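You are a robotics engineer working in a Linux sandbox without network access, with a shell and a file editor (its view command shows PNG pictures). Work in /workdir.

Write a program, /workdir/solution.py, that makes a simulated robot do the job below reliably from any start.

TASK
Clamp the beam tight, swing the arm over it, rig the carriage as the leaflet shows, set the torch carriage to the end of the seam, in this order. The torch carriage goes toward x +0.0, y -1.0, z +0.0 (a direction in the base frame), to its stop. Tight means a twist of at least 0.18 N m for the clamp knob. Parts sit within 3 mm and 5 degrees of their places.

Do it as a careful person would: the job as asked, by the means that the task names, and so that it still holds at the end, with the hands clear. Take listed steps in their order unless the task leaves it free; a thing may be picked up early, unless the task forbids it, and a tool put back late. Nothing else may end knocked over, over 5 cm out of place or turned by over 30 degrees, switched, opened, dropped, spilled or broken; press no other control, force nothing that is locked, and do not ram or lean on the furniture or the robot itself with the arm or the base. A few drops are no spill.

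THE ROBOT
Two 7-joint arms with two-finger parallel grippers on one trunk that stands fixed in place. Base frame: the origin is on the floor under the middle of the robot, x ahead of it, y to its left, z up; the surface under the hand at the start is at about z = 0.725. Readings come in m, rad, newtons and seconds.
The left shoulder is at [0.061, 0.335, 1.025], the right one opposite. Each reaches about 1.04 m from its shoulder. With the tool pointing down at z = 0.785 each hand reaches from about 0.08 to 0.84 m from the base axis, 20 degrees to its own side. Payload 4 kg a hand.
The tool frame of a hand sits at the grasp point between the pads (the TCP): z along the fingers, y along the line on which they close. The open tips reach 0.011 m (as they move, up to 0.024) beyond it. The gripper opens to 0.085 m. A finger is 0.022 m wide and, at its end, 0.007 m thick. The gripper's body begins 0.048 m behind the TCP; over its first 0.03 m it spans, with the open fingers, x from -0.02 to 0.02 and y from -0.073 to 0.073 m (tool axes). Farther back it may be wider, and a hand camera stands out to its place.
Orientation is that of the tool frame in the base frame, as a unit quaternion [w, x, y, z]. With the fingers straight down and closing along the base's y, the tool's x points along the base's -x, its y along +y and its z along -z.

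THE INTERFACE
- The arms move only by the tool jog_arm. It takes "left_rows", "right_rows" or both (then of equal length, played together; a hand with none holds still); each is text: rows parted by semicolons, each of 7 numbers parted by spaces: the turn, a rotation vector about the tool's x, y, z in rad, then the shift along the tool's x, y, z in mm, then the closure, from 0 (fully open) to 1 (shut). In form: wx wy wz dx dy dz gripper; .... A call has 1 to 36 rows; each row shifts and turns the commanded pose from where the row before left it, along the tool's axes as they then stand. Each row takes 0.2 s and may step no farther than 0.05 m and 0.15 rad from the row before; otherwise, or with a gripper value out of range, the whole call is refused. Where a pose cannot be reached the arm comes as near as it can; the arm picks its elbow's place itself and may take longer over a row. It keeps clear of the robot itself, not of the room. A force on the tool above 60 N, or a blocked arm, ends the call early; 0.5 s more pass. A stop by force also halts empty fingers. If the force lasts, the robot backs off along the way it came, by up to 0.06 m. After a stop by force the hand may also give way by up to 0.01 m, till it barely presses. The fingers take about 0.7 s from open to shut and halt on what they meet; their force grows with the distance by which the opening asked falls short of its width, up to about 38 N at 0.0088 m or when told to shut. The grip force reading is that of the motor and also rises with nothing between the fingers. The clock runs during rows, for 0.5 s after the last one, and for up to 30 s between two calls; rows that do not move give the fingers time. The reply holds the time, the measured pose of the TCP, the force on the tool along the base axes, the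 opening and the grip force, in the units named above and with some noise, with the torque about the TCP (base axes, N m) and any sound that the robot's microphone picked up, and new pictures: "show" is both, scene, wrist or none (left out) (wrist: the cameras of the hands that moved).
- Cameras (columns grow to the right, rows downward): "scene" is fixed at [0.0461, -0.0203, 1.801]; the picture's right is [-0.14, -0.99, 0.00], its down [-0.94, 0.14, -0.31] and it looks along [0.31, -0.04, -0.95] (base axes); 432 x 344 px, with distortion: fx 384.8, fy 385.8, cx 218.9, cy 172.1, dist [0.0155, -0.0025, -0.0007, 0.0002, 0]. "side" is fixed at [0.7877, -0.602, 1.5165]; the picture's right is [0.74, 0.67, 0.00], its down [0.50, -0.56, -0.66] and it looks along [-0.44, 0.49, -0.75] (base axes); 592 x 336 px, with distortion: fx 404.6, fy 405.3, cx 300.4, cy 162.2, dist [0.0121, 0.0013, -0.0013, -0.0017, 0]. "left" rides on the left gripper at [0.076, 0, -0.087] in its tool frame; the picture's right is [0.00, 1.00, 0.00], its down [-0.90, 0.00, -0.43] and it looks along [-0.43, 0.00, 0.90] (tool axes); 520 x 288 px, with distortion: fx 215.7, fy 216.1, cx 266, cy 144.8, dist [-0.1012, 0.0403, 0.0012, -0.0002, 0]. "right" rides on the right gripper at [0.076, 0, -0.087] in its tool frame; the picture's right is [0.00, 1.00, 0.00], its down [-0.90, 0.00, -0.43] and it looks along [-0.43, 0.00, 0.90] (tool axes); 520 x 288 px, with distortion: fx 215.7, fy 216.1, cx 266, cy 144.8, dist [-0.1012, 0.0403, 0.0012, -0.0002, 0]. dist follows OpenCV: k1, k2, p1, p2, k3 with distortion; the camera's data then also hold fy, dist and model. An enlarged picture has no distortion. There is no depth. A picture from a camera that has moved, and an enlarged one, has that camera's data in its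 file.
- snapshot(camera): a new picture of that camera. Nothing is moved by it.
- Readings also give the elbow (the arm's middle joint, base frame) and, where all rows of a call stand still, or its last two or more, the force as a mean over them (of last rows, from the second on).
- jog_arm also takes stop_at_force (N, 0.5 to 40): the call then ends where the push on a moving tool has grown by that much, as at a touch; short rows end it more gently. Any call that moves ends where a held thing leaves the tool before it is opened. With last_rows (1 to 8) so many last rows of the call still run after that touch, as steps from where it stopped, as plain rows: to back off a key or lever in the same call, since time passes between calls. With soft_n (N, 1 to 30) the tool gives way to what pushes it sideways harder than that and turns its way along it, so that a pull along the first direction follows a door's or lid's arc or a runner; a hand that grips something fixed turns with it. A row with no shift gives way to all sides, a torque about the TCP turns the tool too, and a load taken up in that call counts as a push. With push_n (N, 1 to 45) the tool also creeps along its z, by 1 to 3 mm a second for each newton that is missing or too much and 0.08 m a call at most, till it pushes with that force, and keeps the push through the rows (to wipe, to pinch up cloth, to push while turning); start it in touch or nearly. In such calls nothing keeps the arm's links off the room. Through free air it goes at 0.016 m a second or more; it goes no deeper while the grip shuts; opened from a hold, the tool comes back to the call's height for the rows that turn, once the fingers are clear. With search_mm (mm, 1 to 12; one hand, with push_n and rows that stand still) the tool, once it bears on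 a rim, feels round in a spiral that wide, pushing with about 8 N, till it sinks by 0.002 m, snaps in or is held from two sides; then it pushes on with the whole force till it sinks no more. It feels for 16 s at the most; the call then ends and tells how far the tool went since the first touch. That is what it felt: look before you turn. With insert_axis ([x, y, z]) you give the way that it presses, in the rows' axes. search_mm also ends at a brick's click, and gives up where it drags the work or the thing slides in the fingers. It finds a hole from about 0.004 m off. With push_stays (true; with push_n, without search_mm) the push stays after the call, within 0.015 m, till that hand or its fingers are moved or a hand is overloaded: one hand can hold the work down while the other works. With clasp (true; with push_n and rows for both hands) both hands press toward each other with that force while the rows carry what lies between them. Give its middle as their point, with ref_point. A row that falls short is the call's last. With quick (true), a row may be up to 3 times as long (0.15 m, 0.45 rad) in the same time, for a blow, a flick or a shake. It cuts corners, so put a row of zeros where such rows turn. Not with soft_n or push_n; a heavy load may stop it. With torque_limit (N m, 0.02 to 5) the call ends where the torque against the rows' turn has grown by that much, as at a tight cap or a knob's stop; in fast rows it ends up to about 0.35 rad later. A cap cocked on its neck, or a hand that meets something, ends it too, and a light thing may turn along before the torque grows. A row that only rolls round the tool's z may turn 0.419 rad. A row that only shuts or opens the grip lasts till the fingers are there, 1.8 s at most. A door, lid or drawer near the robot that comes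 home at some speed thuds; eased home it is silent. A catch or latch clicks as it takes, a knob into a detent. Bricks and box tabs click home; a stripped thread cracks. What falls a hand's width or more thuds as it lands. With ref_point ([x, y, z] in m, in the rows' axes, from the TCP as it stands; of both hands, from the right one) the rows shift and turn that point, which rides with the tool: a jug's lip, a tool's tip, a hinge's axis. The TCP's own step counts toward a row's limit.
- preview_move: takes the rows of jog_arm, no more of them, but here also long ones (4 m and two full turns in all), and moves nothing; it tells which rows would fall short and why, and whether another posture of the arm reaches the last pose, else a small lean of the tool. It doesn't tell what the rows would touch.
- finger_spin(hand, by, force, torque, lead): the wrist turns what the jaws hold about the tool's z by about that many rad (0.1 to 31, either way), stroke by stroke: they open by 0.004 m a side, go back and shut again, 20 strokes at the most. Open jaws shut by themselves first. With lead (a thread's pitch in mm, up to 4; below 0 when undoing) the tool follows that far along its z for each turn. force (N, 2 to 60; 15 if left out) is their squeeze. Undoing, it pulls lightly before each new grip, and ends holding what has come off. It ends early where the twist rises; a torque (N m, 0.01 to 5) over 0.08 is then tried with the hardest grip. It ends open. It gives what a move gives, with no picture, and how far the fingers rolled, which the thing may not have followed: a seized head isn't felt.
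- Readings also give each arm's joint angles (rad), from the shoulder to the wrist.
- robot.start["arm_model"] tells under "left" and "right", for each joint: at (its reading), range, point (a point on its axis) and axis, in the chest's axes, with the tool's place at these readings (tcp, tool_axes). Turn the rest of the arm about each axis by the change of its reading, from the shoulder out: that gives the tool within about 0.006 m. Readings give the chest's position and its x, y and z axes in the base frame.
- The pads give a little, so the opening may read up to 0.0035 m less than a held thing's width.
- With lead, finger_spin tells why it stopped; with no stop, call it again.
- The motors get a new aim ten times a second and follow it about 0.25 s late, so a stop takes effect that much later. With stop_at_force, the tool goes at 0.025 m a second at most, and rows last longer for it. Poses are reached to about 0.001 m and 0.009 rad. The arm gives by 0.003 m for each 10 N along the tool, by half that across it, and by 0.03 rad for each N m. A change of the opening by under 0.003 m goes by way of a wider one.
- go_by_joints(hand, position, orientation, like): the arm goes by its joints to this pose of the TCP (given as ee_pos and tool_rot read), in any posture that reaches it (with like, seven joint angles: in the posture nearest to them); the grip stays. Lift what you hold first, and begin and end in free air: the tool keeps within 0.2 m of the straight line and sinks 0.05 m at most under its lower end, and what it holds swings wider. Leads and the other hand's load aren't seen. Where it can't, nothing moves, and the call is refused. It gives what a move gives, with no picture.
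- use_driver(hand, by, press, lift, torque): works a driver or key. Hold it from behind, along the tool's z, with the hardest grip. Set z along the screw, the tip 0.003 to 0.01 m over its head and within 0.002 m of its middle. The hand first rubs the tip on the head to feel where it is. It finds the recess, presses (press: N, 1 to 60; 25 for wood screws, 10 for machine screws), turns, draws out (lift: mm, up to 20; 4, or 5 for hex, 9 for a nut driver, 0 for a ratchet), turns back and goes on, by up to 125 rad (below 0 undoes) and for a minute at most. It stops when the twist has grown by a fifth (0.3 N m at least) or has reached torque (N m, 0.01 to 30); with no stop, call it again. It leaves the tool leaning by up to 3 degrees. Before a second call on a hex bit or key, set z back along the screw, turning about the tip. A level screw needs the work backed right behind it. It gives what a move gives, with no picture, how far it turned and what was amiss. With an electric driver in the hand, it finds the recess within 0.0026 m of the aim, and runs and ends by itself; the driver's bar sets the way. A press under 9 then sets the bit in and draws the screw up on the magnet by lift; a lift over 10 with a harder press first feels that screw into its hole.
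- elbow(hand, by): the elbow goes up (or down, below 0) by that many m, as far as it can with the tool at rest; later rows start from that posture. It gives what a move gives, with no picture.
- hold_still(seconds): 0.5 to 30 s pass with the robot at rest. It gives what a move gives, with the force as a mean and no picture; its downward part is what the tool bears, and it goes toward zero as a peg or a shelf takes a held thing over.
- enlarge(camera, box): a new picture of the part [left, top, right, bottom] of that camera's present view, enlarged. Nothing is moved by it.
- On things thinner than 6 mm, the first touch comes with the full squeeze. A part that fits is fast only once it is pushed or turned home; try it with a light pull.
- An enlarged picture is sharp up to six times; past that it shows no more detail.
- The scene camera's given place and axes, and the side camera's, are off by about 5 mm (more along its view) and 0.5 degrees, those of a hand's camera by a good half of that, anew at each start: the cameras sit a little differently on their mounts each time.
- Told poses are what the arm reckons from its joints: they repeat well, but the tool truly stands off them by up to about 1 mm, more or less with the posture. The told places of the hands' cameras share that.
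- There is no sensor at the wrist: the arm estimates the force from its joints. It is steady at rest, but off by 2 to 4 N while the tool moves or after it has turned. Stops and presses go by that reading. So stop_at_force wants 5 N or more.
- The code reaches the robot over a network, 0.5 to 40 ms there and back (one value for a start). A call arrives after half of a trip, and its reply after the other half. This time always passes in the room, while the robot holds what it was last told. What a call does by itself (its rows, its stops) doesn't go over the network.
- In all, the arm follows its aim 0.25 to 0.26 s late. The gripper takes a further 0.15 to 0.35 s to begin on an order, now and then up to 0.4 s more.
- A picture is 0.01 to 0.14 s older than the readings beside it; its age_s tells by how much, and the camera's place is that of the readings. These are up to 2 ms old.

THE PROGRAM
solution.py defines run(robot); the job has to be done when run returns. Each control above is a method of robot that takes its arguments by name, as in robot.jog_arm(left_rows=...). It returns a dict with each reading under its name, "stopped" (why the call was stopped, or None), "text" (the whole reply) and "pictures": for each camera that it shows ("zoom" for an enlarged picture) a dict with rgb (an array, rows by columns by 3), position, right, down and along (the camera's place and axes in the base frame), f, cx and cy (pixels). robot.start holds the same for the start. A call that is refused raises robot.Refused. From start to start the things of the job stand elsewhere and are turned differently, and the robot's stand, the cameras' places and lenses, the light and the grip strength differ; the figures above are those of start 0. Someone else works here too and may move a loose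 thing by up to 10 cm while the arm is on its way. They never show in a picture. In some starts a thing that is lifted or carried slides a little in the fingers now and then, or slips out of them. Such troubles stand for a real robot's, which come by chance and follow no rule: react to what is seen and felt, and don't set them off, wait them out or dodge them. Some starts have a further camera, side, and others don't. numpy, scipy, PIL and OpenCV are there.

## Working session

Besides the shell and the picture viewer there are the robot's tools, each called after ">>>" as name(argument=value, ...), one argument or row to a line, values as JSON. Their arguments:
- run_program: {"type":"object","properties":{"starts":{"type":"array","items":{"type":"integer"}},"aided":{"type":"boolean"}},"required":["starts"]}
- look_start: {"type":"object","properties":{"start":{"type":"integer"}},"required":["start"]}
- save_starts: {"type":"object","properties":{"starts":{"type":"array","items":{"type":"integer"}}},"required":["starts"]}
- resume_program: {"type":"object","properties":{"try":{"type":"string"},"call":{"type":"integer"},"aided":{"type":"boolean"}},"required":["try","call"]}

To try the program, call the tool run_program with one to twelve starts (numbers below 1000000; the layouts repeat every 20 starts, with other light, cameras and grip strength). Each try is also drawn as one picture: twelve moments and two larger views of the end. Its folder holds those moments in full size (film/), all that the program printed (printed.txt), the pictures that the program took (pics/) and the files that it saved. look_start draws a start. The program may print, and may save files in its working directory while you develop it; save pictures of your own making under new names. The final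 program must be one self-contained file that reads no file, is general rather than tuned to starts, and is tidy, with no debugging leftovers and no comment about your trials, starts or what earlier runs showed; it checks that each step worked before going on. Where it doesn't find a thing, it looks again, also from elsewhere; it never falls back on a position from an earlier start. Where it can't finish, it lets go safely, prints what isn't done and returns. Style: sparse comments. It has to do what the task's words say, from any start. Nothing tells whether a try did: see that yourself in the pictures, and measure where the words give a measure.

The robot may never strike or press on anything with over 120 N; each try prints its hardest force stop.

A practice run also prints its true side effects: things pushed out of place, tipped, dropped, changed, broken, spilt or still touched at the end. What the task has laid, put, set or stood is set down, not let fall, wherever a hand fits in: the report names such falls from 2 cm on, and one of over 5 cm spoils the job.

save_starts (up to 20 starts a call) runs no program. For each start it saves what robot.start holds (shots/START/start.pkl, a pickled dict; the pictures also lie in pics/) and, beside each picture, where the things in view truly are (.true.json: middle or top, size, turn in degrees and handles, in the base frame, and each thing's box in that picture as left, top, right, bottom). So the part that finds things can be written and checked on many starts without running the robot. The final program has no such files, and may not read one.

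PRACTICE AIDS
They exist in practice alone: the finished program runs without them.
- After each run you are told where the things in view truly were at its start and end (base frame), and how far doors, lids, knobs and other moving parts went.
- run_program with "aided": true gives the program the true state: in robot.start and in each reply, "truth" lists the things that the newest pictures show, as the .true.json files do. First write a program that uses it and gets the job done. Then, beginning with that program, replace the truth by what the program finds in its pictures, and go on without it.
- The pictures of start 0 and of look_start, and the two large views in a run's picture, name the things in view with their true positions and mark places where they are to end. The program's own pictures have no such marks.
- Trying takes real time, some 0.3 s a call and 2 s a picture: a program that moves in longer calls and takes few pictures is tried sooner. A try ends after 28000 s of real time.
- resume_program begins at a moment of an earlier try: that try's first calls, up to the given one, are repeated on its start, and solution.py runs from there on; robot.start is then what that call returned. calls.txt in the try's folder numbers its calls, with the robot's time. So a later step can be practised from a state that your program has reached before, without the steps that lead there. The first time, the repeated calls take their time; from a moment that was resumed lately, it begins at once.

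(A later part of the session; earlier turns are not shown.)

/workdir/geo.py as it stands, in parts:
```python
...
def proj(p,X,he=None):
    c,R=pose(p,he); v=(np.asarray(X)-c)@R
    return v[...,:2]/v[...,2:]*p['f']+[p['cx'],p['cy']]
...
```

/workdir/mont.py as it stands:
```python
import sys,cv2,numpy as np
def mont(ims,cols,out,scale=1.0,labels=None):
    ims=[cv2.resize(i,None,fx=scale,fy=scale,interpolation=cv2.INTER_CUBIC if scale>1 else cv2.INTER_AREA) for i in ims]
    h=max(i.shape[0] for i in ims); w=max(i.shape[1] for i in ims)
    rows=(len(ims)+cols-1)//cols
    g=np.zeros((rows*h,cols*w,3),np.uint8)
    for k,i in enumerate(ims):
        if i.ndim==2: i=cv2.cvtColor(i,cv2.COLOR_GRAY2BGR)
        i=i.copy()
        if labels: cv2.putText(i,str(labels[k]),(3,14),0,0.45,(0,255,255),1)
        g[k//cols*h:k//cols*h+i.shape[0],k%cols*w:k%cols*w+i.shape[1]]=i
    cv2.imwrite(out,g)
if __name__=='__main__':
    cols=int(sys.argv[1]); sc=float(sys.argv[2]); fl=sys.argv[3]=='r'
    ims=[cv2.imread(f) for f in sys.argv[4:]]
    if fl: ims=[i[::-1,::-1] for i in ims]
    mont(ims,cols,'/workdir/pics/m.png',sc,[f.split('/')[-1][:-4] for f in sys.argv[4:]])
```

>>> run_program(
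  starts=[3,5,7,10,11,12,13,14,16,17,18,19],
  aided=true,
)

```text
start 3: the program ran to its end; ended at 137 s after 88 calls; force stops 0; side effects: none; picture: runs/014_start3/film.png
truly, at the start (base frame, m): short tacked beam middle [0.222, -0.002, 0.737], turned -91.0 degrees; clamp strap middle [0.561, 0.22, 0.731], turned -131.0 degrees; clamp strap middle [0.317, -0.335, 0.731], turned 37.0 degrees; brake disc middle [0.277, 0.362, 0.73], turned -103.0 degrees; mini wire spool middle [0.499, 0.344, 0.738], turned -59.0 degrees; clamp knob middle [0.364, 0.353, 0.733], turned 136.0 degrees; clamp knob middle [0.399, -0.307, 0.733], turned 161.0 degrees; machine torch middle [0.56, -0.282, 0.798], turned -111.0 degrees; push handle middle [0.537, -0.343, 0.835], turned -111.0 degrees; spool cap middle [0.407, 0.282, 0.733], turned 136.0 degrees; torch carriage middle [0.461, 0.125, 0.767], slid to 0.0 (shut 0.0, open 0.22); swing arm middle [0.461, 0.065, 0.861], turned to 0.0 degrees (shut 0.0, open 90.0); torch block middle [0.549, -0.31, 0.771], turned -111.0 degrees; seam rig leaflet middle [0.743, 0.106, 0.858], turned -99.0 degrees
truly, at the end (base frame, m): short tacked beam middle [0.222, -0.002, 0.737], turned -91.0 degrees; clamp strap middle [0.561, 0.22, 0.731], turned -131.0 degrees; clamp strap middle [0.317, -0.335, 0.731], turned 37.0 degrees; brake disc middle [0.277, 0.362, 0.73], turned -103.0 degrees; mini wire spool middle [0.499, 0.344, 0.738], turned -59.0 degrees; clamp knob middle [0.364, 0.353, 0.733], turned 136.0 degrees; clamp knob middle [0.399, -0.307, 0.733], turned 161.0 degrees; machine torch middle [0.56, -0.282, 0.798], turned -111.0 degrees; push handle middle [0.537, -0.343, 0.835], turned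 -111.0 degrees; spool cap middle [0.407, 0.282, 0.733], turned 136.0 degrees; torch carriage middle [0.461, 0.125, 0.767], slid to 0.0 (shut 0.0, open 0.22); swing arm middle [0.461, 0.065, 0.861], turned to 0.0 degrees (shut 0.0, open 90.0); seam rig leaflet middle [0.743, 0.106, 0.858], turned -99.0 degrees; torch block middle [0.549, -0.31, 0.771], turned -111.0 degrees
truly, parts that move: torch carriage slides from 0 (shut) to 220 (open) mm: 0 at the start, 0 to 0 on the way, 0 at the end; swing arm turns from 0 (shut) to 90 (open) degrees: 0 at the start, 0 to 0 on the way, 0 at the end

start 5: the program ran to its end; ended at 141 s after 87 calls; force stops 0; side effects: none; picture: runs/014_start5/film.png
truly, at the start (base frame, m): short tacked beam middle [0.396, -0.11, 0.737], turned -92.0 degrees; clamp strap middle [0.507, 0.28, 0.731], turned 155.0 degrees; clamp strap middle [0.776, -0.509, 0.731], turned -126.0 degrees; brake disc middle [0.531, 0.148, 0.73], turned 150.0 degrees; mini wire spool middle [0.786, 0.133, 0.738], turned 37.0 degrees; clamp knob middle [0.711, 0.205, 0.733], turned 100.0 degrees; clamp knob middle [0.673, -0.111, 0.733], turned -75.0 degrees; machine torch middle [0.507, -0.472, 0.798], turned -116.0 degrees; push handle middle [0.479, -0.53, 0.835], turned -116.0 degrees; spool cap middle [0.707, 0.076, 0.733], turned 73.0 degrees; torch carriage middle [0.611, -0.025, 0.767], slid to 0.0 (shut 0.0, open 0.22); swing arm middle [0.611, -0.085, 0.861], turned to 0.0 degrees (shut 0.0, open 90.0); torch block middle [0.494, -0.499, 0.771], turned -116.0 degrees
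truly, at the end (base frame, m): short tacked beam middle [0.396, -0.11, 0.737], turned -92.0 degrees; clamp strap middle [0.507, 0.28, 0.731], turned 155.0 degrees; clamp strap middle [0.776, -0.509, 0.731], turned -126.0 degrees; brake disc middle [0.531, 0.148, 0.73], turned 150.0 degrees; mini wire spool middle [0.786, 0.133, 0.738], turned 37.0 degrees; clamp knob middle [0.711, 0.205, 0.733], turned 100.0 degrees; clamp knob middle [0.673, -0.111, 0.733], turned -75.0 degrees; machine torch middle [0.507, -0.472, 0.798], turned -116.0 degrees; push handle middle [0.479, -0.53, 0.835], turned -116.0 degrees; spool cap middle [0.707, 0.076, 0.733], turned 73.0 degrees; torch carriage middle [0.611, -0.025, 0.767], slid to 0.0 (shut 0.0, open 0.22); swing arm middle [0.611, -0.085, 0.861], turned to 0.0 degrees (shut 0.0, open 90.0); seam rig leaflet middle [0.888, -0.184, 0.858], turned -81.0 degrees; torch block middle [0.494, -0.499, 0.771], turned -116.0 degrees
truly, parts that move: torch carriage slides from 0 (shut) to 220 (open) mm: 0 at the start, 0 to 0 on the way, 0 at the end; swing arm turns from 0 (shut) to 90 (open) degrees: 0 at the start, 0 to 0 on the way, 0 at the end

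start 7: the program ran to its end; ended at 138 s after 88 calls; force stops 0; side effects: none; picture: runs/014_start7/film.png
truly, at the start (base frame, m): short tacked beam middle [0.228, -0.03, 0.737], turned -82.0 degrees; clamp strap middle [0.456, 0.303, 0.731], turned -82.0 degrees; clamp strap middle [0.591, -0.138, 0.731], turned -135.0 degrees; brake disc middle [0.386, 0.395, 0.73], turned 66.0 degrees; mini wire spool middle [0.553, 0.269, 0.738], turned -112.0 degrees; clamp knob middle [0.345, 0.248, 0.733], turned 166.0 degrees; clamp knob middle [0.594, -0.364, 0.733], turned 159.0 degrees; machine torch middle [0.42, -0.383, 0.798], turned -113.0 degrees; push handle middle [0.394, -0.443, 0.835], turned -113.0 degrees; spool cap middle [0.508, 0.412, 0.733], turned 172.0 degrees; torch carriage middle [0.461, 0.075, 0.767], slid to 0.0 (shut 0.0, open 0.22); swing arm middle [0.461, 0.015, 0.861], turned to 0.0 degrees (shut 0.0, open 90.0); torch block middle [0.408, -0.41, 0.771], turned -113.0 degrees
truly, at the end (base frame, m): short tacked beam middle [0.228, -0.03, 0.737], turned -82.0 degrees; clamp strap middle [0.456, 0.303, 0.731], turned -82.0 degrees; clamp strap middle [0.591, -0.138, 0.731], turned -135.0 degrees; brake disc middle [0.386, 0.395, 0.73], turned 66.0 degrees; mini wire spool middle [0.553, 0.269, 0.738], turned -112.0 degrees; clamp knob middle [0.345, 0.248, 0.733], turned 166.0 degrees; clamp knob middle [0.594, -0.364, 0.733], turned 159.0 degrees; machine torch middle [0.42, -0.383, 0.798], turned -113.0 degrees; push handle middle [0.394, -0.443, 0.835], turned -113.0 degrees; spool cap middle [0.508, 0.412, 0.733], turned 172.0 degrees; torch carriage middle [0.461, 0.075, 0.767], slid to 0.0 (shut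 0.0, open 0.22); swing arm middle [0.461, 0.015, 0.861], turned to 0.0 degrees (shut 0.0, open 90.0); seam rig leaflet middle [0.76, -0.005, 0.858], turned -94.0 degrees; torch block middle [0.408, -0.41, 0.771], turned -113.0 degrees
truly, parts that move: torch carriage slides from 0 (shut) to 220 (open) mm: 0 at the start, 0 to 0 on the way, 0 at the end; swing arm turns from 0 (shut) to 90 (open) degrees: 0 at the start, 0 to 0 on the way, 0 at the end

start 10: the program ran to its end; ended at 135 s after 87 calls; force stops 0; side effects: none; picture: runs/014_start10/film.png
truly, at the start (base frame, m): short tacked beam middle [0.337, 0.001, 0.737], turned -90.0 degrees; clamp strap middle [0.582, 0.319, 0.731], turned -163.0 degrees; clamp strap middle [0.645, -0.452, 0.731], turned -146.0 degrees; brake disc middle [0.439, 0.442, 0.73], turned 73.0 degrees; mini wire spool middle [0.541, 0.487, 0.738], turned -21.0 degrees; clamp knob middle [0.397, 0.284, 0.733], turned 174.0 degrees; clamp knob middle [0.648, -0.098, 0.733], turned 176.0 degrees; machine torch middle [0.435, -0.322, 0.798], turned -97.0 degrees; push handle middle [0.427, -0.386, 0.835], turned -97.0 degrees; spool cap middle [0.327, 0.378, 0.733], turned 32.0 degrees; torch carriage middle [0.561, 0.125, 0.767], slid to 0.0 (shut 0.0, open 0.22); swing arm middle [0.561, 0.065, 0.861], turned to 0.0 degrees (shut 0.0, open 90.0); torch block middle [0.431, -0.351, 0.771], turned -97.0 degrees; seam rig leaflet middle [0.847, 0.123, 0.858], turned -97.0 degrees
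truly, at the end (base frame, m): short tacked beam middle [0.337, 0.001, 0.737], turned -90.0 degrees; clamp strap middle [0.582, 0.319, 0.731], turned -163.0 degrees; clamp strap middle [0.645, -0.452, 0.731], turned -146.0 degrees; brake disc middle [0.439, 0.442, 0.73], turned 73.0 degrees; mini wire spool middle [0.541, 0.487, 0.738], turned -21.0 degrees; clamp knob middle [0.397, 0.284, 0.733], turned 174.0 degrees; clamp knob middle [0.648, -0.098, 0.733], turned 176.0 degrees; machine torch middle [0.435, -0.322, 0.798], turned -97.0 degrees; push handle middle [0.427, -0.386, 0.835], turned -97.0 degrees; spool cap middle [0.327, 0.378, 0.733], turned 32.0 degrees; torch carriage middle [0.561, 0.125, 0.767], slid to 0.0 (shut 0.0, open 0.22); swing arm middle [0.561, 0.065, 0.861], turned to 0.0 degrees (shut 0.0, open 90.0); seam rig leaflet middle [0.847, 0.123, 0.858], turned -97.0 degrees; torch block middle [0.431, -0.351, 0.771], turned -97.0 degrees
truly, parts that move: torch carriage slides from 0 (shut) to 220 (open) mm: 0 at the start, 0 to 0 on the way, 0 at the end; swing arm turns from 0 (shut) to 90 (open) degrees: 0 at the start, 0 to 0 on the way, 0 at the end

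start 11: the program ran to its end; ended at 133 s after 88 calls; force stops 0; side effects: none; picture: runs/014_start11/film.png
truly, at the start (base frame, m): short tacked beam middle [0.294, 0.134, 0.737], turned -91.0 degrees; clamp strap middle [0.345, 0.507, 0.731], turned -155.0 degrees; clamp strap middle [0.384, -0.272, 0.731], turned 168.0 degrees; brake disc middle [0.436, 0.325, 0.73], turned 25.0 degrees; mini wire spool middle [0.597, 0.457, 0.738], turned -95.0 degrees; clamp knob middle [0.556, 0.37, 0.733], turned 112.0 degrees; clamp knob middle [0.585, 0.051, 0.733], turned -76.0 degrees; machine torch middle [0.534, -0.279, 0.798], turned -91.0 degrees; push handle middle [0.533, -0.344, 0.835], turned -91.0 degrees; spool cap middle [0.407, 0.456, 0.733], turned 171.0 degrees; torch carriage middle [0.511, 0.175, 0.767], slid to 0.0 (shut 0.0, open 0.22); swing arm middle [0.511, 0.115, 0.861], turned to 0.0 degrees (shut 0.0, open 90.0); torch block middle [0.533, -0.309, 0.771], turned -91.0 degrees; seam rig leaflet middle [0.752, -0.036, 0.858], turned -98.0 degrees
truly, at the end (base frame, m): short tacked beam middle [0.294, 0.134, 0.737], turned -91.0 degrees; clamp strap middle [0.345, 0.507, 0.731], turned -155.0 degrees; clamp strap middle [0.384, -0.272, 0.731], turned 168.0 degrees; brake disc middle [0.436, 0.325, 0.73], turned 25.0 degrees; mini wire spool middle [0.597, 0.457, 0.738], turned -95.0 degrees; clamp knob middle [0.556, 0.37, 0.733], turned 112.0 degrees; clamp knob middle [0.585, 0.051, 0.733], turned -76.0 degrees; machine torch middle [0.534, -0.279, 0.798], turned -91.0 degrees; push handle middle [0.533, -0.344, 0.835], turned -91.0 degrees; spool cap middle [0.407, 0.456, 0.733], turned 171.0 degrees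; torch carriage middle [0.511, 0.175, 0.767], slid to 0.0 (shut 0.0, open 0.22); swing arm middle [0.511, 0.115, 0.861], turned to 0.0 degrees (shut 0.0, open 90.0); seam rig leaflet middle [0.752, -0.036, 0.858], turned -98.0 degrees; torch block middle [0.533, -0.309, 0.771], turned -91.0 degrees
truly, parts that move: torch carriage slides from 0 (shut) to 220 (open) mm: 0 at the start, 0 to 0 on the way, 0 at the end; swing arm turns from 0 (shut) to 90 (open) degrees: 0 at the start, 0 to 0 on the way, 0 at the end

start 12: the program ran to its end; ended at 131 s after 88 calls; force stops 0; side effects: none; picture: runs/014_start12/film.png
truly, at the start (base frame, m): short tacked beam middle [0.328, -0.051, 0.737], turned 99.0 degrees; clamp strap middle [0.719, 0.354, 0.731], turned -84.0 degrees; clamp strap middle [0.345, -0.411, 0.731], turned -11.0 degrees; brake disc middle [0.48, 0.42, 0.73], turned 127.0 degrees; mini wire spool middle [0.648, 0.25, 0.738], turned -166.0 degrees; clamp knob middle [0.543, 0.332, 0.733], turned 147.0 degrees; clamp knob middle [0.518, -0.472, 0.733], turned -113.0 degrees; machine torch middle [0.582, -0.299, 0.798], turned -122.0 degrees; push handle middle [0.548, -0.354, 0.835], turned -122.0 degrees; spool cap middle [0.645, 0.367, 0.733], turned -9.0 degrees; torch carriage middle [0.561, 0.125, 0.767], slid to 0.0 (shut 0.0, open 0.22); swing arm middle [0.561, 0.065, 0.861], turned to 0.0 degrees (shut 0.0, open 90.0); torch block middle [0.566, -0.324, 0.771], turned -122.0 degrees
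truly, at the end (base frame, m): short tacked beam middle [0.328, -0.051, 0.737], turned 99.0 degrees; clamp strap middle [0.719, 0.354, 0.731], turned -84.0 degrees; clamp strap middle [0.345, -0.411, 0.731], turned -11.0 degrees; brake disc middle [0.48, 0.42, 0.73], turned 127.0 degrees; mini wire spool middle [0.648, 0.25, 0.738], turned -166.0 degrees; clamp knob middle [0.543, 0.332, 0.733], turned 147.0 degrees; clamp knob middle [0.518, -0.472, 0.733], turned -113.0 degrees; machine torch middle [0.582, -0.299, 0.798], turned -122.0 degrees; push handle middle [0.548, -0.354, 0.835], turned -122.0 degrees; spool cap middle [0.645, 0.367, 0.733], turned -9.0 degrees; torch carriage middle [0.561, 0.125, 0.767], slid to 0.0 (shut 0.0, open 0.22); swing arm middle [0.561, 0.065, 0.861], turned to 0.0 degrees (shut 0.0, open 90.0); seam rig leaflet middle [0.83, 0.094, 0.858], turned -90.0 degrees; torch block middle [0.566, -0.324, 0.771], turned -122.0 degrees
truly, parts that move: torch carriage slides from 0 (shut) to 220 (open) mm: 0 at the start, 0 to 0 on the way, 0 at the end; swing arm turns from 0 (shut) to 90 (open) degrees: 0 at the start, 0 to 0 on the way, 0 at the end

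start 13: the program ran to its end; ended at 143 s after 87 calls; force stops 0; side effects: none; picture: runs/014_start13/film.png
truly, at the start (base frame, m): short tacked beam middle [0.247, -0.016, 0.737], turned -93.0 degrees; clamp strap middle [0.558, 0.272, 0.731], turned 80.0 degrees; clamp strap middle [0.315, -0.4, 0.731], turned -96.0 degrees; brake disc middle [0.277, 0.367, 0.73], turned 156.0 degrees; mini wire spool middle [0.383, 0.46, 0.738], turned 114.0 degrees; clamp knob middle [0.492, 0.367, 0.733], turned 94.0 degrees; clamp knob middle [0.54, -0.142, 0.733], turned 45.0 degrees; machine torch middle [0.437, -0.328, 0.798], turned -98.0 degrees; push handle middle [0.428, -0.392, 0.835], turned -98.0 degrees; spool cap middle [0.462, 0.266, 0.733], turned 115.0 degrees; torch carriage middle [0.461, 0.125, 0.767], slid to 0.0 (shut 0.0, open 0.22); swing arm middle [0.461, 0.065, 0.861], turned to 0.0 degrees (shut 0.0, open 90.0); torch block middle [0.433, -0.358, 0.771], turned -98.0 degrees; seam rig leaflet middle [0.735, -0.005, 0.858], turned -94.0 degrees
truly, at the end (base frame, m): short tacked beam middle [0.247, -0.016, 0.737], turned -93.0 degrees; clamp strap middle [0.558, 0.272, 0.731], turned 80.0 degrees; clamp strap middle [0.315, -0.4, 0.731], turned -96.0 degrees; brake disc middle [0.277, 0.367, 0.73], turned 156.0 degrees; mini wire spool middle [0.383, 0.46, 0.738], turned 114.0 degrees; clamp knob middle [0.492, 0.367, 0.733], turned 94.0 degrees; clamp knob middle [0.54, -0.142, 0.733], turned 45.0 degrees; machine torch middle [0.437, -0.328, 0.798], turned -98.0 degrees; push handle middle [0.428, -0.392, 0.835], turned -98.0 degrees; spool cap middle [0.462, 0.266, 0.733], turned 115.0 degrees; torch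 carriage middle [0.461, 0.125, 0.767], slid to 0.0 (shut 0.0, open 0.22); swing arm middle [0.461, 0.065, 0.861], turned to 0.0 degrees (shut 0.0, open 90.0); seam rig leaflet middle [0.735, -0.005, 0.858], turned -94.0 degrees; torch block middle [0.433, -0.358, 0.771], turned -98.0 degrees
truly, parts that move: torch carriage slides from 0 (shut) to 220 (open) mm: 0 at the start, 0 to 0 on the way, 0 at the end; swing arm turns from 0 (shut) to 90 (open) degrees: 0 at the start, 0 to 0 on the way, 0 at the end

start 14: the program ran to its end; ended at 128 s after 85 calls; force stops 0; side effects: none; picture: runs/014_start14/film.png
truly, at the start (base frame, m): short tacked beam middle [0.344, -0.005, 0.737], turned -84.0 degrees; clamp strap middle [0.531, 0.439, 0.731], turned -105.0 degrees; clamp strap middle [0.654, -0.181, 0.731], turned 43.0 degrees; brake disc middle [0.695, 0.267, 0.73], turned 168.0 degrees; mini wire spool middle [0.668, 0.099, 0.738], turned 93.0 degrees; clamp knob middle [0.374, 0.452, 0.733], turned 10.0 degrees; clamp knob middle [0.439, -0.272, 0.733], turned -119.0 degrees; machine torch middle [0.532, -0.323, 0.798], turned -95.0 degrees; push handle middle [0.526, -0.388, 0.835], turned -95.0 degrees; spool cap middle [0.437, 0.29, 0.733], turned 133.0 degrees; torch carriage middle [0.561, 0.125, 0.767], slid to 0.0 (shut 0.0, open 0.22); swing arm middle [0.561, 0.065, 0.861], turned to 0.0 degrees (shut 0.0, open 90.0); torch block middle [0.529, -0.353, 0.771], turned -95.0 degrees
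truly, at the end (base frame, m): short tacked beam middle [0.344, -0.005, 0.737], turned -84.0 degrees; clamp strap middle [0.531, 0.439, 0.731], turned -105.0 degrees; clamp strap middle [0.654, -0.181, 0.731], turned 43.0 degrees; brake disc middle [0.695, 0.267, 0.73], turned 168.0 degrees; mini wire spool middle [0.668, 0.099, 0.738], turned 93.0 degrees; clamp knob middle [0.374, 0.452, 0.733], turned 10.0 degrees; clamp knob middle [0.439, -0.272, 0.733], turned -119.0 degrees; machine torch middle [0.532, -0.323, 0.798], turned -95.0 degrees; push handle middle [0.526, -0.388, 0.835], turned -95.0 degrees; spool cap middle [0.437, 0.29, 0.733], turned 133.0 degrees; torch carriage middle [0.561, 0.125, 0.767], slid to 0.0 (shut 0.0, open 0.22); swing arm middle [0.561, 0.065, 0.861], turned to 0.0 degrees (shut 0.0, open 90.0); seam rig leaflet middle [0.817, -0.088, 0.858], turned -92.0 degrees; torch block middle [0.529, -0.353, 0.771], turned -95.0 degrees
truly, parts that move: torch carriage slides from 0 (shut) to 220 (open) mm: 0 at the start, 0 to 0 on the way, 0 at the end; swing arm turns from 0 (shut) to 90 (open) degrees: 0 at the start, 0 to 0 on the way, 0 at the end

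start 16: the program ran to its end; ended at 134 s after 88 calls; force stops 0; side effects: none; picture: runs/014_start16/film.png
truly, at the start (base frame, m): short tacked beam middle [0.298, -0.089, 0.737], turned -87.0 degrees; clamp strap middle [0.637, 0.187, 0.731], turned -162.0 degrees; clamp strap middle [0.33, -0.392, 0.731], turned -50.0 degrees; brake disc middle [0.643, 0.283, 0.73], turned 170.0 degrees; mini wire spool middle [0.413, 0.251, 0.738], turned -77.0 degrees; clamp knob middle [0.548, 0.361, 0.733], turned -129.0 degrees; clamp knob middle [0.257, -0.311, 0.733], turned 11.0 degrees; machine torch middle [0.606, -0.348, 0.798], turned -87.0 degrees; push handle middle [0.61, -0.413, 0.835], turned -87.0 degrees; spool cap middle [0.326, 0.23, 0.733], turned -119.0 degrees; torch carriage middle [0.511, 0.075, 0.767], slid to 0.0 (shut 0.0, open 0.22); swing arm middle [0.511, 0.015, 0.861], turned to 0.0 degrees (shut 0.0, open 90.0); seam rig leaflet middle [0.806, -0.033, 0.858], turned -94.0 degrees; torch block middle [0.608, -0.378, 0.771], turned -87.0 degrees
truly, at the end (base frame, m): short tacked beam middle [0.298, -0.089, 0.737], turned -87.0 degrees; clamp strap middle [0.637, 0.187, 0.731], turned -162.0 degrees; clamp strap middle [0.33, -0.392, 0.731], turned -50.0 degrees; brake disc middle [0.643, 0.283, 0.73], turned 170.0 degrees; mini wire spool middle [0.413, 0.251, 0.738], turned -77.0 degrees; clamp knob middle [0.548, 0.361, 0.733], turned -129.0 degrees; clamp knob middle [0.257, -0.311, 0.733], turned 11.0 degrees; machine torch middle [0.606, -0.348, 0.798], turned -87.0 degrees; push handle middle [0.61, -0.413, 0.835], turned -87.0 degrees; spool cap middle [0.326, 0.23, 0.733], turned -119.0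 degrees; torch carriage middle [0.511, 0.075, 0.767], slid to 0.0 (shut 0.0, open 0.22); swing arm middle [0.511, 0.015, 0.861], turned to 0.0 degrees (shut 0.0, open 90.0); seam rig leaflet middle [0.806, -0.033, 0.858], turned -94.0 degrees; torch block middle [0.608, -0.378, 0.771], turned -87.0 degrees
truly, parts that move: torch carriage slides from 0 (shut) to 220 (open) mm: 0 at the start, 0 to 0 on the way, 0 at the end; swing arm turns from 0 (shut) to 90 (open) degrees: 0 at the start, 0 to 0 on the way, 0 at the end

start 17: the program ran to its end; ended at 131 s after 87 calls; force stops 0; side effects: none; picture: runs/014_start17/film.png
truly, at the start (base frame, m): short tacked beam middle [0.376, -0.041, 0.737], turned 87.0 degrees; clamp strap middle [0.547, 0.538, 0.731], turned -177.0 degrees; clamp strap middle [0.722, -0.386, 0.731], turned -117.0 degrees; brake disc middle [0.657, 0.33, 0.73], turned -40.0 degrees; mini wire spool middle [0.459, 0.347, 0.738], turned -78.0 degrees; clamp knob middle [0.375, 0.279, 0.733], turned 100.0 degrees; clamp knob middle [0.7, -0.096, 0.733], turned -102.0 degrees; machine torch middle [0.658, -0.248, 0.798], turned -111.0 degrees; push handle middle [0.634, -0.309, 0.835], turned -111.0 degrees; spool cap middle [0.721, 0.311, 0.733], turned -117.0 degrees; torch carriage middle [0.611, 0.175, 0.767], slid to 0.0 (shut 0.0, open 0.22); swing arm middle [0.611, 0.115, 0.861], turned to 0.0 degrees (shut 0.0, open 90.0); torch block middle [0.647, -0.276, 0.771], turned -111.0 degrees; seam rig leaflet middle [0.838, -0.003, 0.858], turned -87.0 degrees
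truly, at the end (base frame, m): short tacked beam middle [0.376, -0.041, 0.737], turned 87.0 degrees; clamp strap middle [0.547, 0.538, 0.731], turned -177.0 degrees; clamp strap middle [0.722, -0.386, 0.731], turned -117.0 degrees; brake disc middle [0.657, 0.33, 0.73], turned -40.0 degrees; mini wire spool middle [0.459, 0.347, 0.738], turned -78.0 degrees; clamp knob middle [0.375, 0.279, 0.733], turned 100.0 degrees; clamp knob middle [0.7, -0.096, 0.733], turned -102.0 degrees; machine torch middle [0.658, -0.248, 0.798], turned -111.0 degrees; push handle middle [0.634, -0.309, 0.835], turned -111.0 degrees; spool cap middle [0.721, 0.311, 0.733], turned -117.0 degrees; torch carriage middle [0.611, 0.175, 0.767], slid to 0.0 (shut 0.0, open 0.22); swing arm middle [0.611, 0.115, 0.861], turned to 0.0 degrees (shut 0.0, open 90.0); seam rig leaflet middle [0.838, -0.003, 0.858], turned -87.0 degrees; torch block middle [0.647, -0.276, 0.771], turned -111.0 degrees
truly, parts that move: torch carriage slides from 0 (shut) to 220 (open) mm: 0 at the start, 0 to 0 on the way, 0 at the end; swing arm turns from 0 (shut) to 90 (open) degrees: 0 at the start, 0 to 0 on the way, 0 at the end

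start 18: the program ran to its end; ended at 142 s after 90 calls; force stops 0; side effects: none; picture: runs/014_start18/film.png
truly, at the start (base frame, m): short tacked beam middle [0.351, 0.101, 0.737], turned 94.0 degrees; clamp strap middle [0.521, 0.5, 0.731], turned 109.0 degrees; clamp strap middle [0.487, -0.179, 0.731], turned 172.0 degrees; brake disc middle [0.381, 0.527, 0.73], turned -89.0 degrees; mini wire spool middle [0.582, 0.653, 0.738], turned -116.0 degrees; clamp knob middle [0.453, 0.443, 0.733], turned -70.0 degrees; clamp knob middle [0.4, -0.139, 0.733], turned 110.0 degrees; machine torch middle [0.666, -0.11, 0.798], turned -118.0 degrees; push handle middle [0.635, -0.168, 0.835], turned -118.0 degrees; spool cap middle [0.697, 0.32, 0.733], turned 133.0 degrees; torch carriage middle [0.561, 0.275, 0.767], slid to 0.0 (shut 0.0, open 0.22); swing arm middle [0.561, 0.215, 0.861], turned to 0.0 degrees (shut 0.0, open 90.0); torch block middle [0.652, -0.137, 0.771], turned -118.0 degrees; seam rig leaflet middle [0.841, 0.026, 0.858], turned -94.0 degrees
truly, at the end (base frame, m): short tacked beam middle [0.351, 0.101, 0.737], turned 94.0 degrees; clamp strap middle [0.521, 0.5, 0.731], turned 109.0 degrees; clamp strap middle [0.487, -0.179, 0.731], turned 172.0 degrees; brake disc middle [0.381, 0.527, 0.73], turned -89.0 degrees; mini wire spool middle [0.582, 0.653, 0.738], turned -116.0 degrees; clamp knob middle [0.453, 0.443, 0.733], turned -70.0 degrees; clamp knob middle [0.4, -0.139, 0.733], turned 110.0 degrees; machine torch middle [0.666, -0.11, 0.798], turned -118.0 degrees; push handle middle [0.635, -0.168, 0.835], turned -118.0 degrees; spool cap middle [0.697, 0.32, 0.733], turned 133.0 degrees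; torch carriage middle [0.561, 0.275, 0.767], slid to 0.0 (shut 0.0, open 0.22); swing arm middle [0.561, 0.215, 0.861], turned to 0.0 degrees (shut 0.0, open 90.0); seam rig leaflet middle [0.841, 0.026, 0.858], turned -94.0 degrees; torch block middle [0.652, -0.137, 0.771], turned -118.0 degrees
truly, parts that move: torch carriage slides from 0 (shut) to 220 (open) mm: 0 at the start, 0 to 0 on the way, 0 at the end; swing arm turns from 0 (shut) to 90 (open) degrees: 0 at the start, 0 to 0 on the way, 0 at the end

start 19: the program ran to its end; ended at 132 s after 89 calls; force stops 0; side effects: none; picture: runs/014_start19/film.png
truly, at the start (base frame, m): short tacked beam middle [0.389, 0.161, 0.737], turned -89.0 degrees; clamp strap middle [0.557, 0.582, 0.731], turned 19.0 degrees; clamp strap middle [0.452, -0.282, 0.731], turned -127.0 degrees; brake disc middle [0.784, 0.505, 0.73], turned 154.0 degrees; mini wire spool middle [0.73, 0.384, 0.738], turned 74.0 degrees; clamp knob middle [0.421, 0.502, 0.733], turned 61.0 degrees; clamp knob middle [0.43, -0.178, 0.733], turned -140.0 degrees; machine torch middle [0.61, -0.158, 0.798], turned -64.0 degrees; push handle middle [0.639, -0.216, 0.835], turned -64.0 degrees; spool cap middle [0.672, 0.474, 0.733], turned 83.0 degrees; torch carriage middle [0.611, 0.275, 0.767], slid to 0.0 (shut 0.0, open 0.22); swing arm middle [0.611, 0.215, 0.861], turned to 0.0 degrees (shut 0.0, open 90.0); torch block middle [0.623, -0.185, 0.771], turned -64.0 degrees; seam rig leaflet middle [0.853, 0.084, 0.858], turned -97.0 degrees
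truly, at the end (base frame, m): short tacked beam middle [0.389, 0.161, 0.737], turned -89.0 degrees; clamp strap middle [0.557, 0.582, 0.731], turned 19.0 degrees; clamp strap middle [0.452, -0.282, 0.731], turned -127.0 degrees; brake disc middle [0.784, 0.505, 0.73], turned 154.0 degrees; mini wire spool middle [0.73, 0.384, 0.738], turned 74.0 degrees; clamp knob middle [0.421, 0.502, 0.733], turned 61.0 degrees; clamp knob middle [0.43, -0.178, 0.733], turned -140.0 degrees; machine torch middle [0.61, -0.158, 0.798], turned -64.0 degrees; push handle middle [0.639, -0.216, 0.835], turned -64.0 degrees; spool cap middle [0.672, 0.474, 0.733], turned 83.0 degrees; torch carriage middle [0.611, 0.275, 0.767], slid to 0.0 (shut 0.0, open 0.22); swing arm middle [0.611, 0.215, 0.861], turned to 0.0 degrees (shut 0.0, open 90.0); seam rig leaflet middle [0.853, 0.084, 0.858], turned -97.0 degrees; torch block middle [0.623, -0.185, 0.771], turned -64.0 degrees
truly, parts that move: torch carriage slides from 0 (shut) to 220 (open) mm: 0 at the start, 0 to 0 on the way, 0 at the end; swing arm turns from 0 (shut) to 90 (open) degrees: 0 at the start, 0 to 0 on the way, 0 at the end
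```

```bash
cd /workdir && cat > v3.py <<'E'
import pickle,numpy as np,sys,glob
from mont import mont
F=sorted(glob.glob('runs/014_start*/log.pkl'))
mont([pickle.load(open(f,'rb'))[-1]['rgb'][::-1,::-1,::-1] for f in F],3,'pics/m.png',1,[f[9:-8] for f in F])
E
python3 v3.py
```

```text
(no output)
```

View /workdir/pics/m.png

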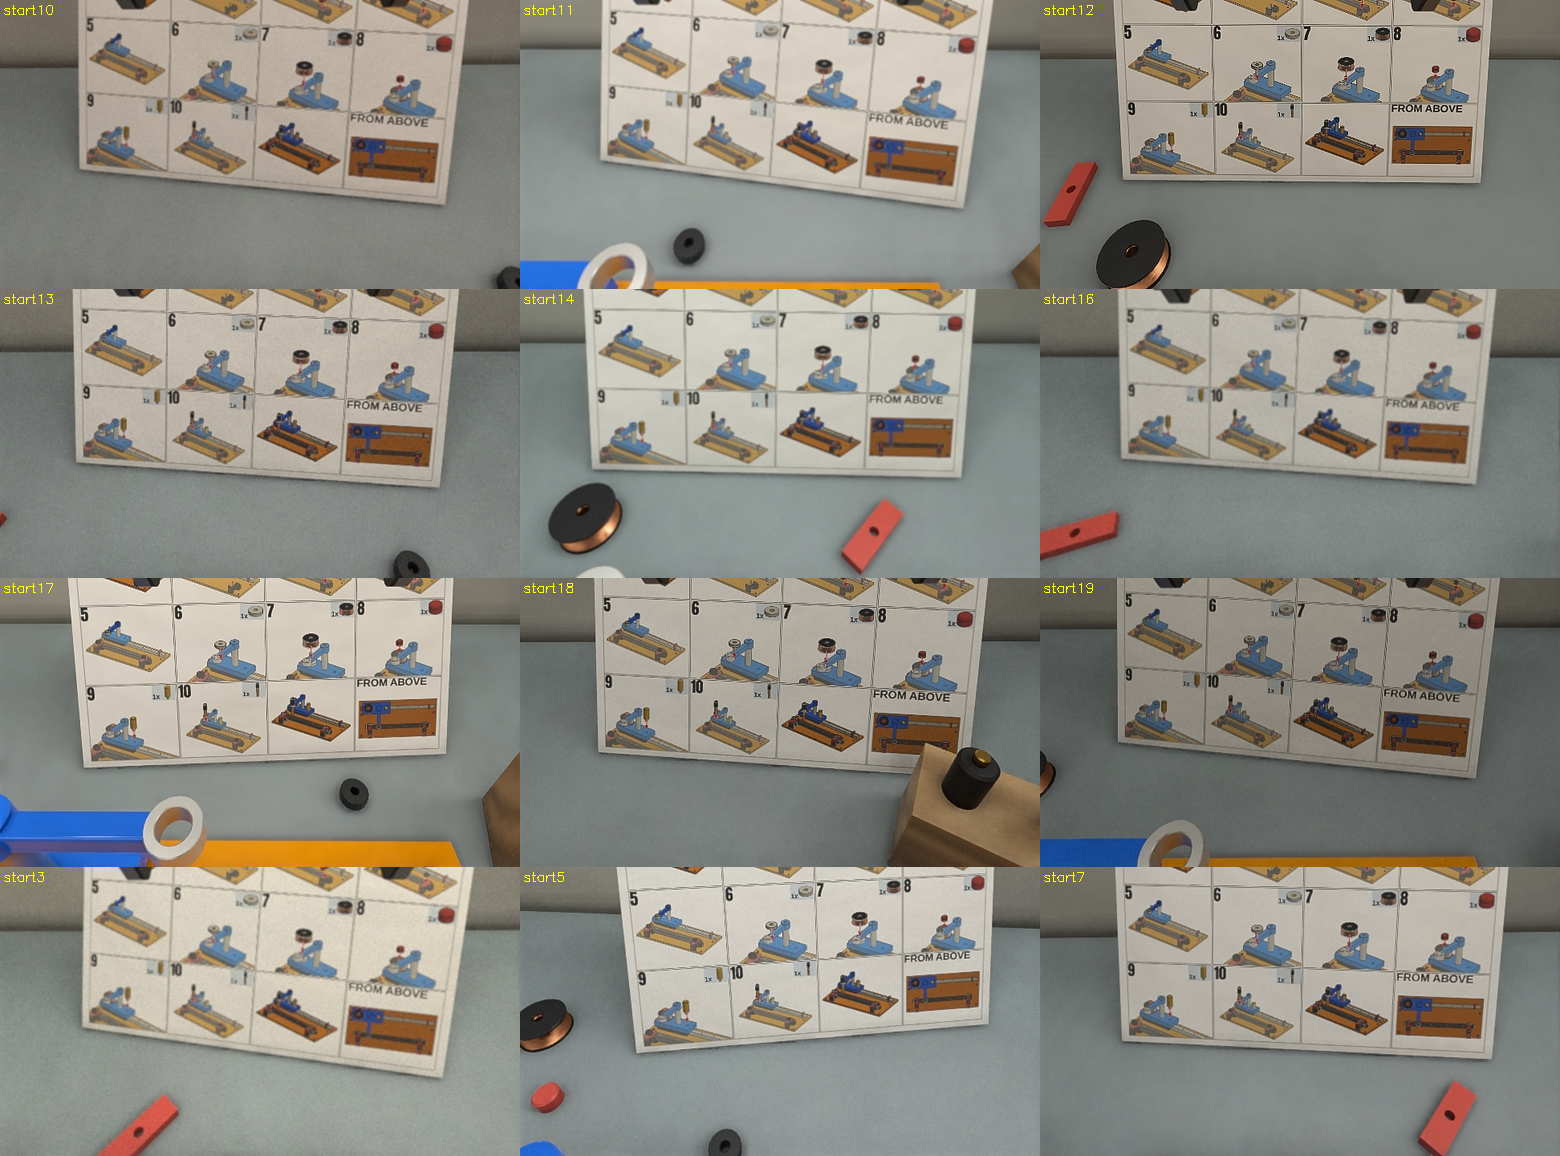

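```bash
mkdir -p /workdir/src && cd /workdir && cat > data.py <<'E'
import pickle,glob,numpy as np
def load():
    D={}
    for f in glob.glob('/workdir/runs/01[34]_start*/log.pkl'):
        s=int(f.split('start')[1].split('/')[0]); L=pickle.load(open(f,'rb'))
        T={}
        for p in L:
            for t in p['truth']: T[t['name'],tuple(np.round(t['centre'],2))]=t
        D[s]=(L,list(T.values()))
    return dict(sorted(D.items()))
E
cat > v4.py <<'E'
from data import *
from geo import proj
import cv2
np.set_printoptions(suppress=True,linewidth=200,precision=3)
D=load()
def samp(p,X):
    uv=proj(p,X); ok=(uv[:,0]>1)&(uv[:,0]<518)&(uv[:,1]>1)&(uv[:,1]<270)
    im=cv2.GaussianBlur(p['rgb'].astype(np.float32),(0,0),1)
    return im[uv[ok,1].round().astype(int),uv[ok,0].round().astype(int)]
S={}
rng=np.random.default_rng(0)
for s,(L,T) in D.items():
    O=np.array([t for t in T if t['name']=='torch carriage'][0]['centre'])-[.061,.125,.042]
    tab={}
    for side in('left','right'):
        X=O+np.c_[rng.uniform(-.12,.12,600),rng.choice([-1,1],600)*rng.uniform(.25,.45,600),np.zeros(600)]
        c=np.vstack([samp(p,X) for p in L if p['side']==side and p['tag']=='survey']); tab[side]=np.median(c,0)
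    print(s,*[v.round() for v in tab.values()],end=' | ')
    for p in L:
        if p['tag']=='leaflet': continue
        def add(n,X):
            c=samp(p,X)
            if len(c)>len(X)*0.9: S.setdefault(n,[]).append(np.median(c,0)/tab[p['side']])
        a=rng.uniform(0,6.28,40); u=rng.uniform(-1,1,(40,2))
        for y in(-.1,0,.1): add('plate',O+[-.03,y,.012]+np.c_[u*.01,0*a])
        for t in T:
            if 'size' not in t: continue
            n=t['name']; c=np.array([*t['centre'][:2],t['foot_top_z'][1]]); y=np.radians(t['yaw']); R=np.array([[np.cos(y),np.sin(y)],[-np.sin(y),np.cos(y)]])
            if n=='seam rig leaflet':
                for k in(-.15,0,.15): add(n,np.array([*t['centre'][:2],0.725+0.008])+np.c_[np.c_[k+u[:,0]*.03,0*a-0.091]@R,0*a])
            elif n=='short tacked beam':
                for k in(-.16,-.09,0,.09,.16): add(n,c+np.c_[(u*.009+[k,0])@R,0*a])
            elif n in('clamp strap','torch block'): add(n,c+np.c_[u*np.array(t['size'][:2])*.4@R,0*a])
            else:
                add(n,c+np.c_[np.cos(a),np.sin(a),0*a]*t['size'][0]*.33-[0,0,.008*(n=='machine torch')])
                if n in('spool cap','brake disc','clamp knob'): add('table',c*[1,1,0]+[0,0,.725]+np.c_[np.cos(a),np.sin(a),0*a]*.035)
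print()
for n,v in S.items():
    v=np.array(v); r,g,b=v.T
    q=[1,5,50,95,99]
    print('%-18s'%n,len(v),'g',np.percentile(g,q),'rg',np.percentile((r-g)/(r+g),q),'gb',np.percentile((g-b)/(g+b),q))
E
python3 v4.py
```

```text
0 [132. 136. 130.] [126. 124. 113.] | 1 [126. 130. 125.] [158. 165. 160.] | 2 [111. 122. 121.] [129. 133. 127.] | 3 [119. 124. 118.] [129. 129. 123.] | 4 [119. 121. 115.] [111. 111.  99.] | 5 [120. 127. 126.] [148. 156. 154.] | 7 [111. 115. 114.] [136. 134. 120.] | 8 [124. 128. 126.] [126. 133. 131.] | 9 [128. 129. 125.] [147. 151. 146.] | 10 [113. 113. 108.] [127. 132. 124.] | 11 [136. 142. 139.] [128. 128. 122.] | 12 [116. 119. 114.] [144. 146. 138.] | 13 [107. 111. 108.] [119. 122. 111.] | 14 [130. 138. 135.] [127. 128. 121.] | 16 [113. 120. 118.] [106. 112. 108.] | 17 [123. 128. 124.] [116. 134. 138.] | 18 [114. 119. 116.] [130. 142. 142.] | 19 [93. 97. 94.] [110. 118. 116.] | 
brake disc         64 g [1.358 1.382 1.536 1.668 1.723] rg [0.03  0.031 0.036 0.039 0.04 ] gb [0.02  0.022 0.026 0.029 0.03 ]
table              244 g [0.729 0.864 0.99  1.119 1.183] rg [-0.022 -0.011 -0.003  0.004  0.02 ] gb [-0.031 -0.014 -0.001  0.004  0.031]
spool cap          80 g [0.484 0.517 0.606 0.75  0.861] rg [0.275 0.318 0.4   0.443 0.459] gb [0.017 0.033 0.058 0.077 0.079]
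clamp strap        120 g [0.52  0.537 0.609 0.765 0.801] rg [0.331 0.347 0.414 0.441 0.446] gb [0.018 0.027 0.058 0.073 0.076]
mini wire spool    54 g [0.285 0.306 0.375 0.57  0.626] rg [-0.006  0.008  0.023  0.031  0.033] gb [-0.03  -0.003  0.004  0.009  0.015]
seam rig leaflet   154 g [0.404 0.76  1.243 1.446 1.547] rg [-0.32  -0.001  0.035  0.066  0.086] gb [-0.302 -0.002  0.02   0.105  0.146]
plate              336 g [0.879 0.905 1.042 1.254 1.312] rg [0.187 0.198 0.241 0.259 0.265] gb [0.256 0.298 0.766 0.962 0.979]
short tacked beam  400 g [0.444 0.501 0.626 1.006 1.117] rg [0.049 0.056 0.067 0.075 0.079] gb [0.007 0.013 0.029 0.037 0.039]
clamp knob         165 g [0.275 0.29  0.421 0.608 0.737] rg [-0.002  0.005  0.021  0.03   0.045] gb [-0.045 -0.023  0.001  0.011  0.019]
machine torch      42 g [0.288 0.316 0.4   0.623 0.724] rg [0.002 0.015 0.036 0.105 0.135] gb [-0.019 -0.013  0.018  0.156  0.202]
push handle        36 g [0.997 1.067 1.278 1.4   1.408] rg [0.064 0.077 0.119 0.131 0.132] gb [0.165 0.223 0.466 0.591 0.616]
torch block        38 g [0.684 0.734 0.834 0.997 1.043] rg [0.105 0.113 0.13  0.156 0.168] gb [0.117 0.119 0.152 0.193 0.216]
```

```bash
cd /workdir && cat > v5.py <<'E'
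from data import *
from geo import proj
from mont import mont
import cv2,sys
COL = {
 'table': [(.55,1.33,-.03,.016,-.04,.02)],
 'red': [(.15,1.1,.22,.8,-.1,.2)],
 'orange': [(.5,1.6,.17,.33,.25,1)],
 'yellow': [(.6,1.7,.08,.165,.28,1),(1.1,1.7,.05,.1,.15,.5)],
 'black': [(0,.4,-.1,.25,-.15,.35),(.4,.52,-.02,.045,-.04,.04),(.5,.78,.014,.042,-.02,.02)],
 'steel': [(.35,1.2,.048,.1,0,.06)],
 'pale': [(.85,2.5,.022,.05,.01,.045),(1.35,2.5,-.02,.06,-.03,.05)],
 'wood': [(.4,1.15,.1,.19,.11,.26)],
 'blue': [(.3,1.6,-1,-.08,-1,-.1)]}
SH=dict(table=(60,110,60),red=(0,0,255),orange=(0,140,255),yellow=(0,255,255),black=(0,0,0),steel=(255,0,255),pale=(255,255,255),wood=(60,100,150),blue=(255,0,0))
D=load(); ims=[]
rng=np.random.default_rng(0)
for s,ks in ((3,(1,2,9,10)),(7,(2,9,16,17)),(17,(0,9,16,17))):
    L,T=D[s]
    O=np.array([t for t in T if t['name']=='torch carriage'][0]['centre'])-[.061,.125,.042]
    for k in ks:
        p=L[k]; c=[]
        X=O+np.c_[rng.uniform(-.12,.12,600),rng.choice([-1,1],600)*rng.uniform(.25,.45,600),np.zeros(600)]
        for q in L:
            if q['side']==p['side'] and q['tag']=='survey':
                uv=proj(q,X); ok=(uv[:,0]>1)&(uv[:,0]<518)&(uv[:,1]>1)&(uv[:,1]<270); c.append(q['rgb'][uv[ok,1].astype(int),uv[ok,0].astype(int)])
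        im=cv2.GaussianBlur(p['rgb'].astype(np.float32),(0,0),1)/np.median(np.vstack(c),0)+1e-3
        r,g,b=im.transpose(2,0,1); F=(g,(r-g)/(r+g),(g-b)/(g+b))
        o=np.full(im.shape,128,np.uint8)
        for n,B in COL.items():
            for x in B: o[np.all([(F[i]>=x[2*i])&(F[i]<=x[2*i+1]) for i in range(3)],0)]=SH[n]
        ims+=[p['rgb'][:,:,::-1],o]
mont(ims,4,'pics/m.png',0.9)
E
python3 v5.py
```

```text
(no output)
```

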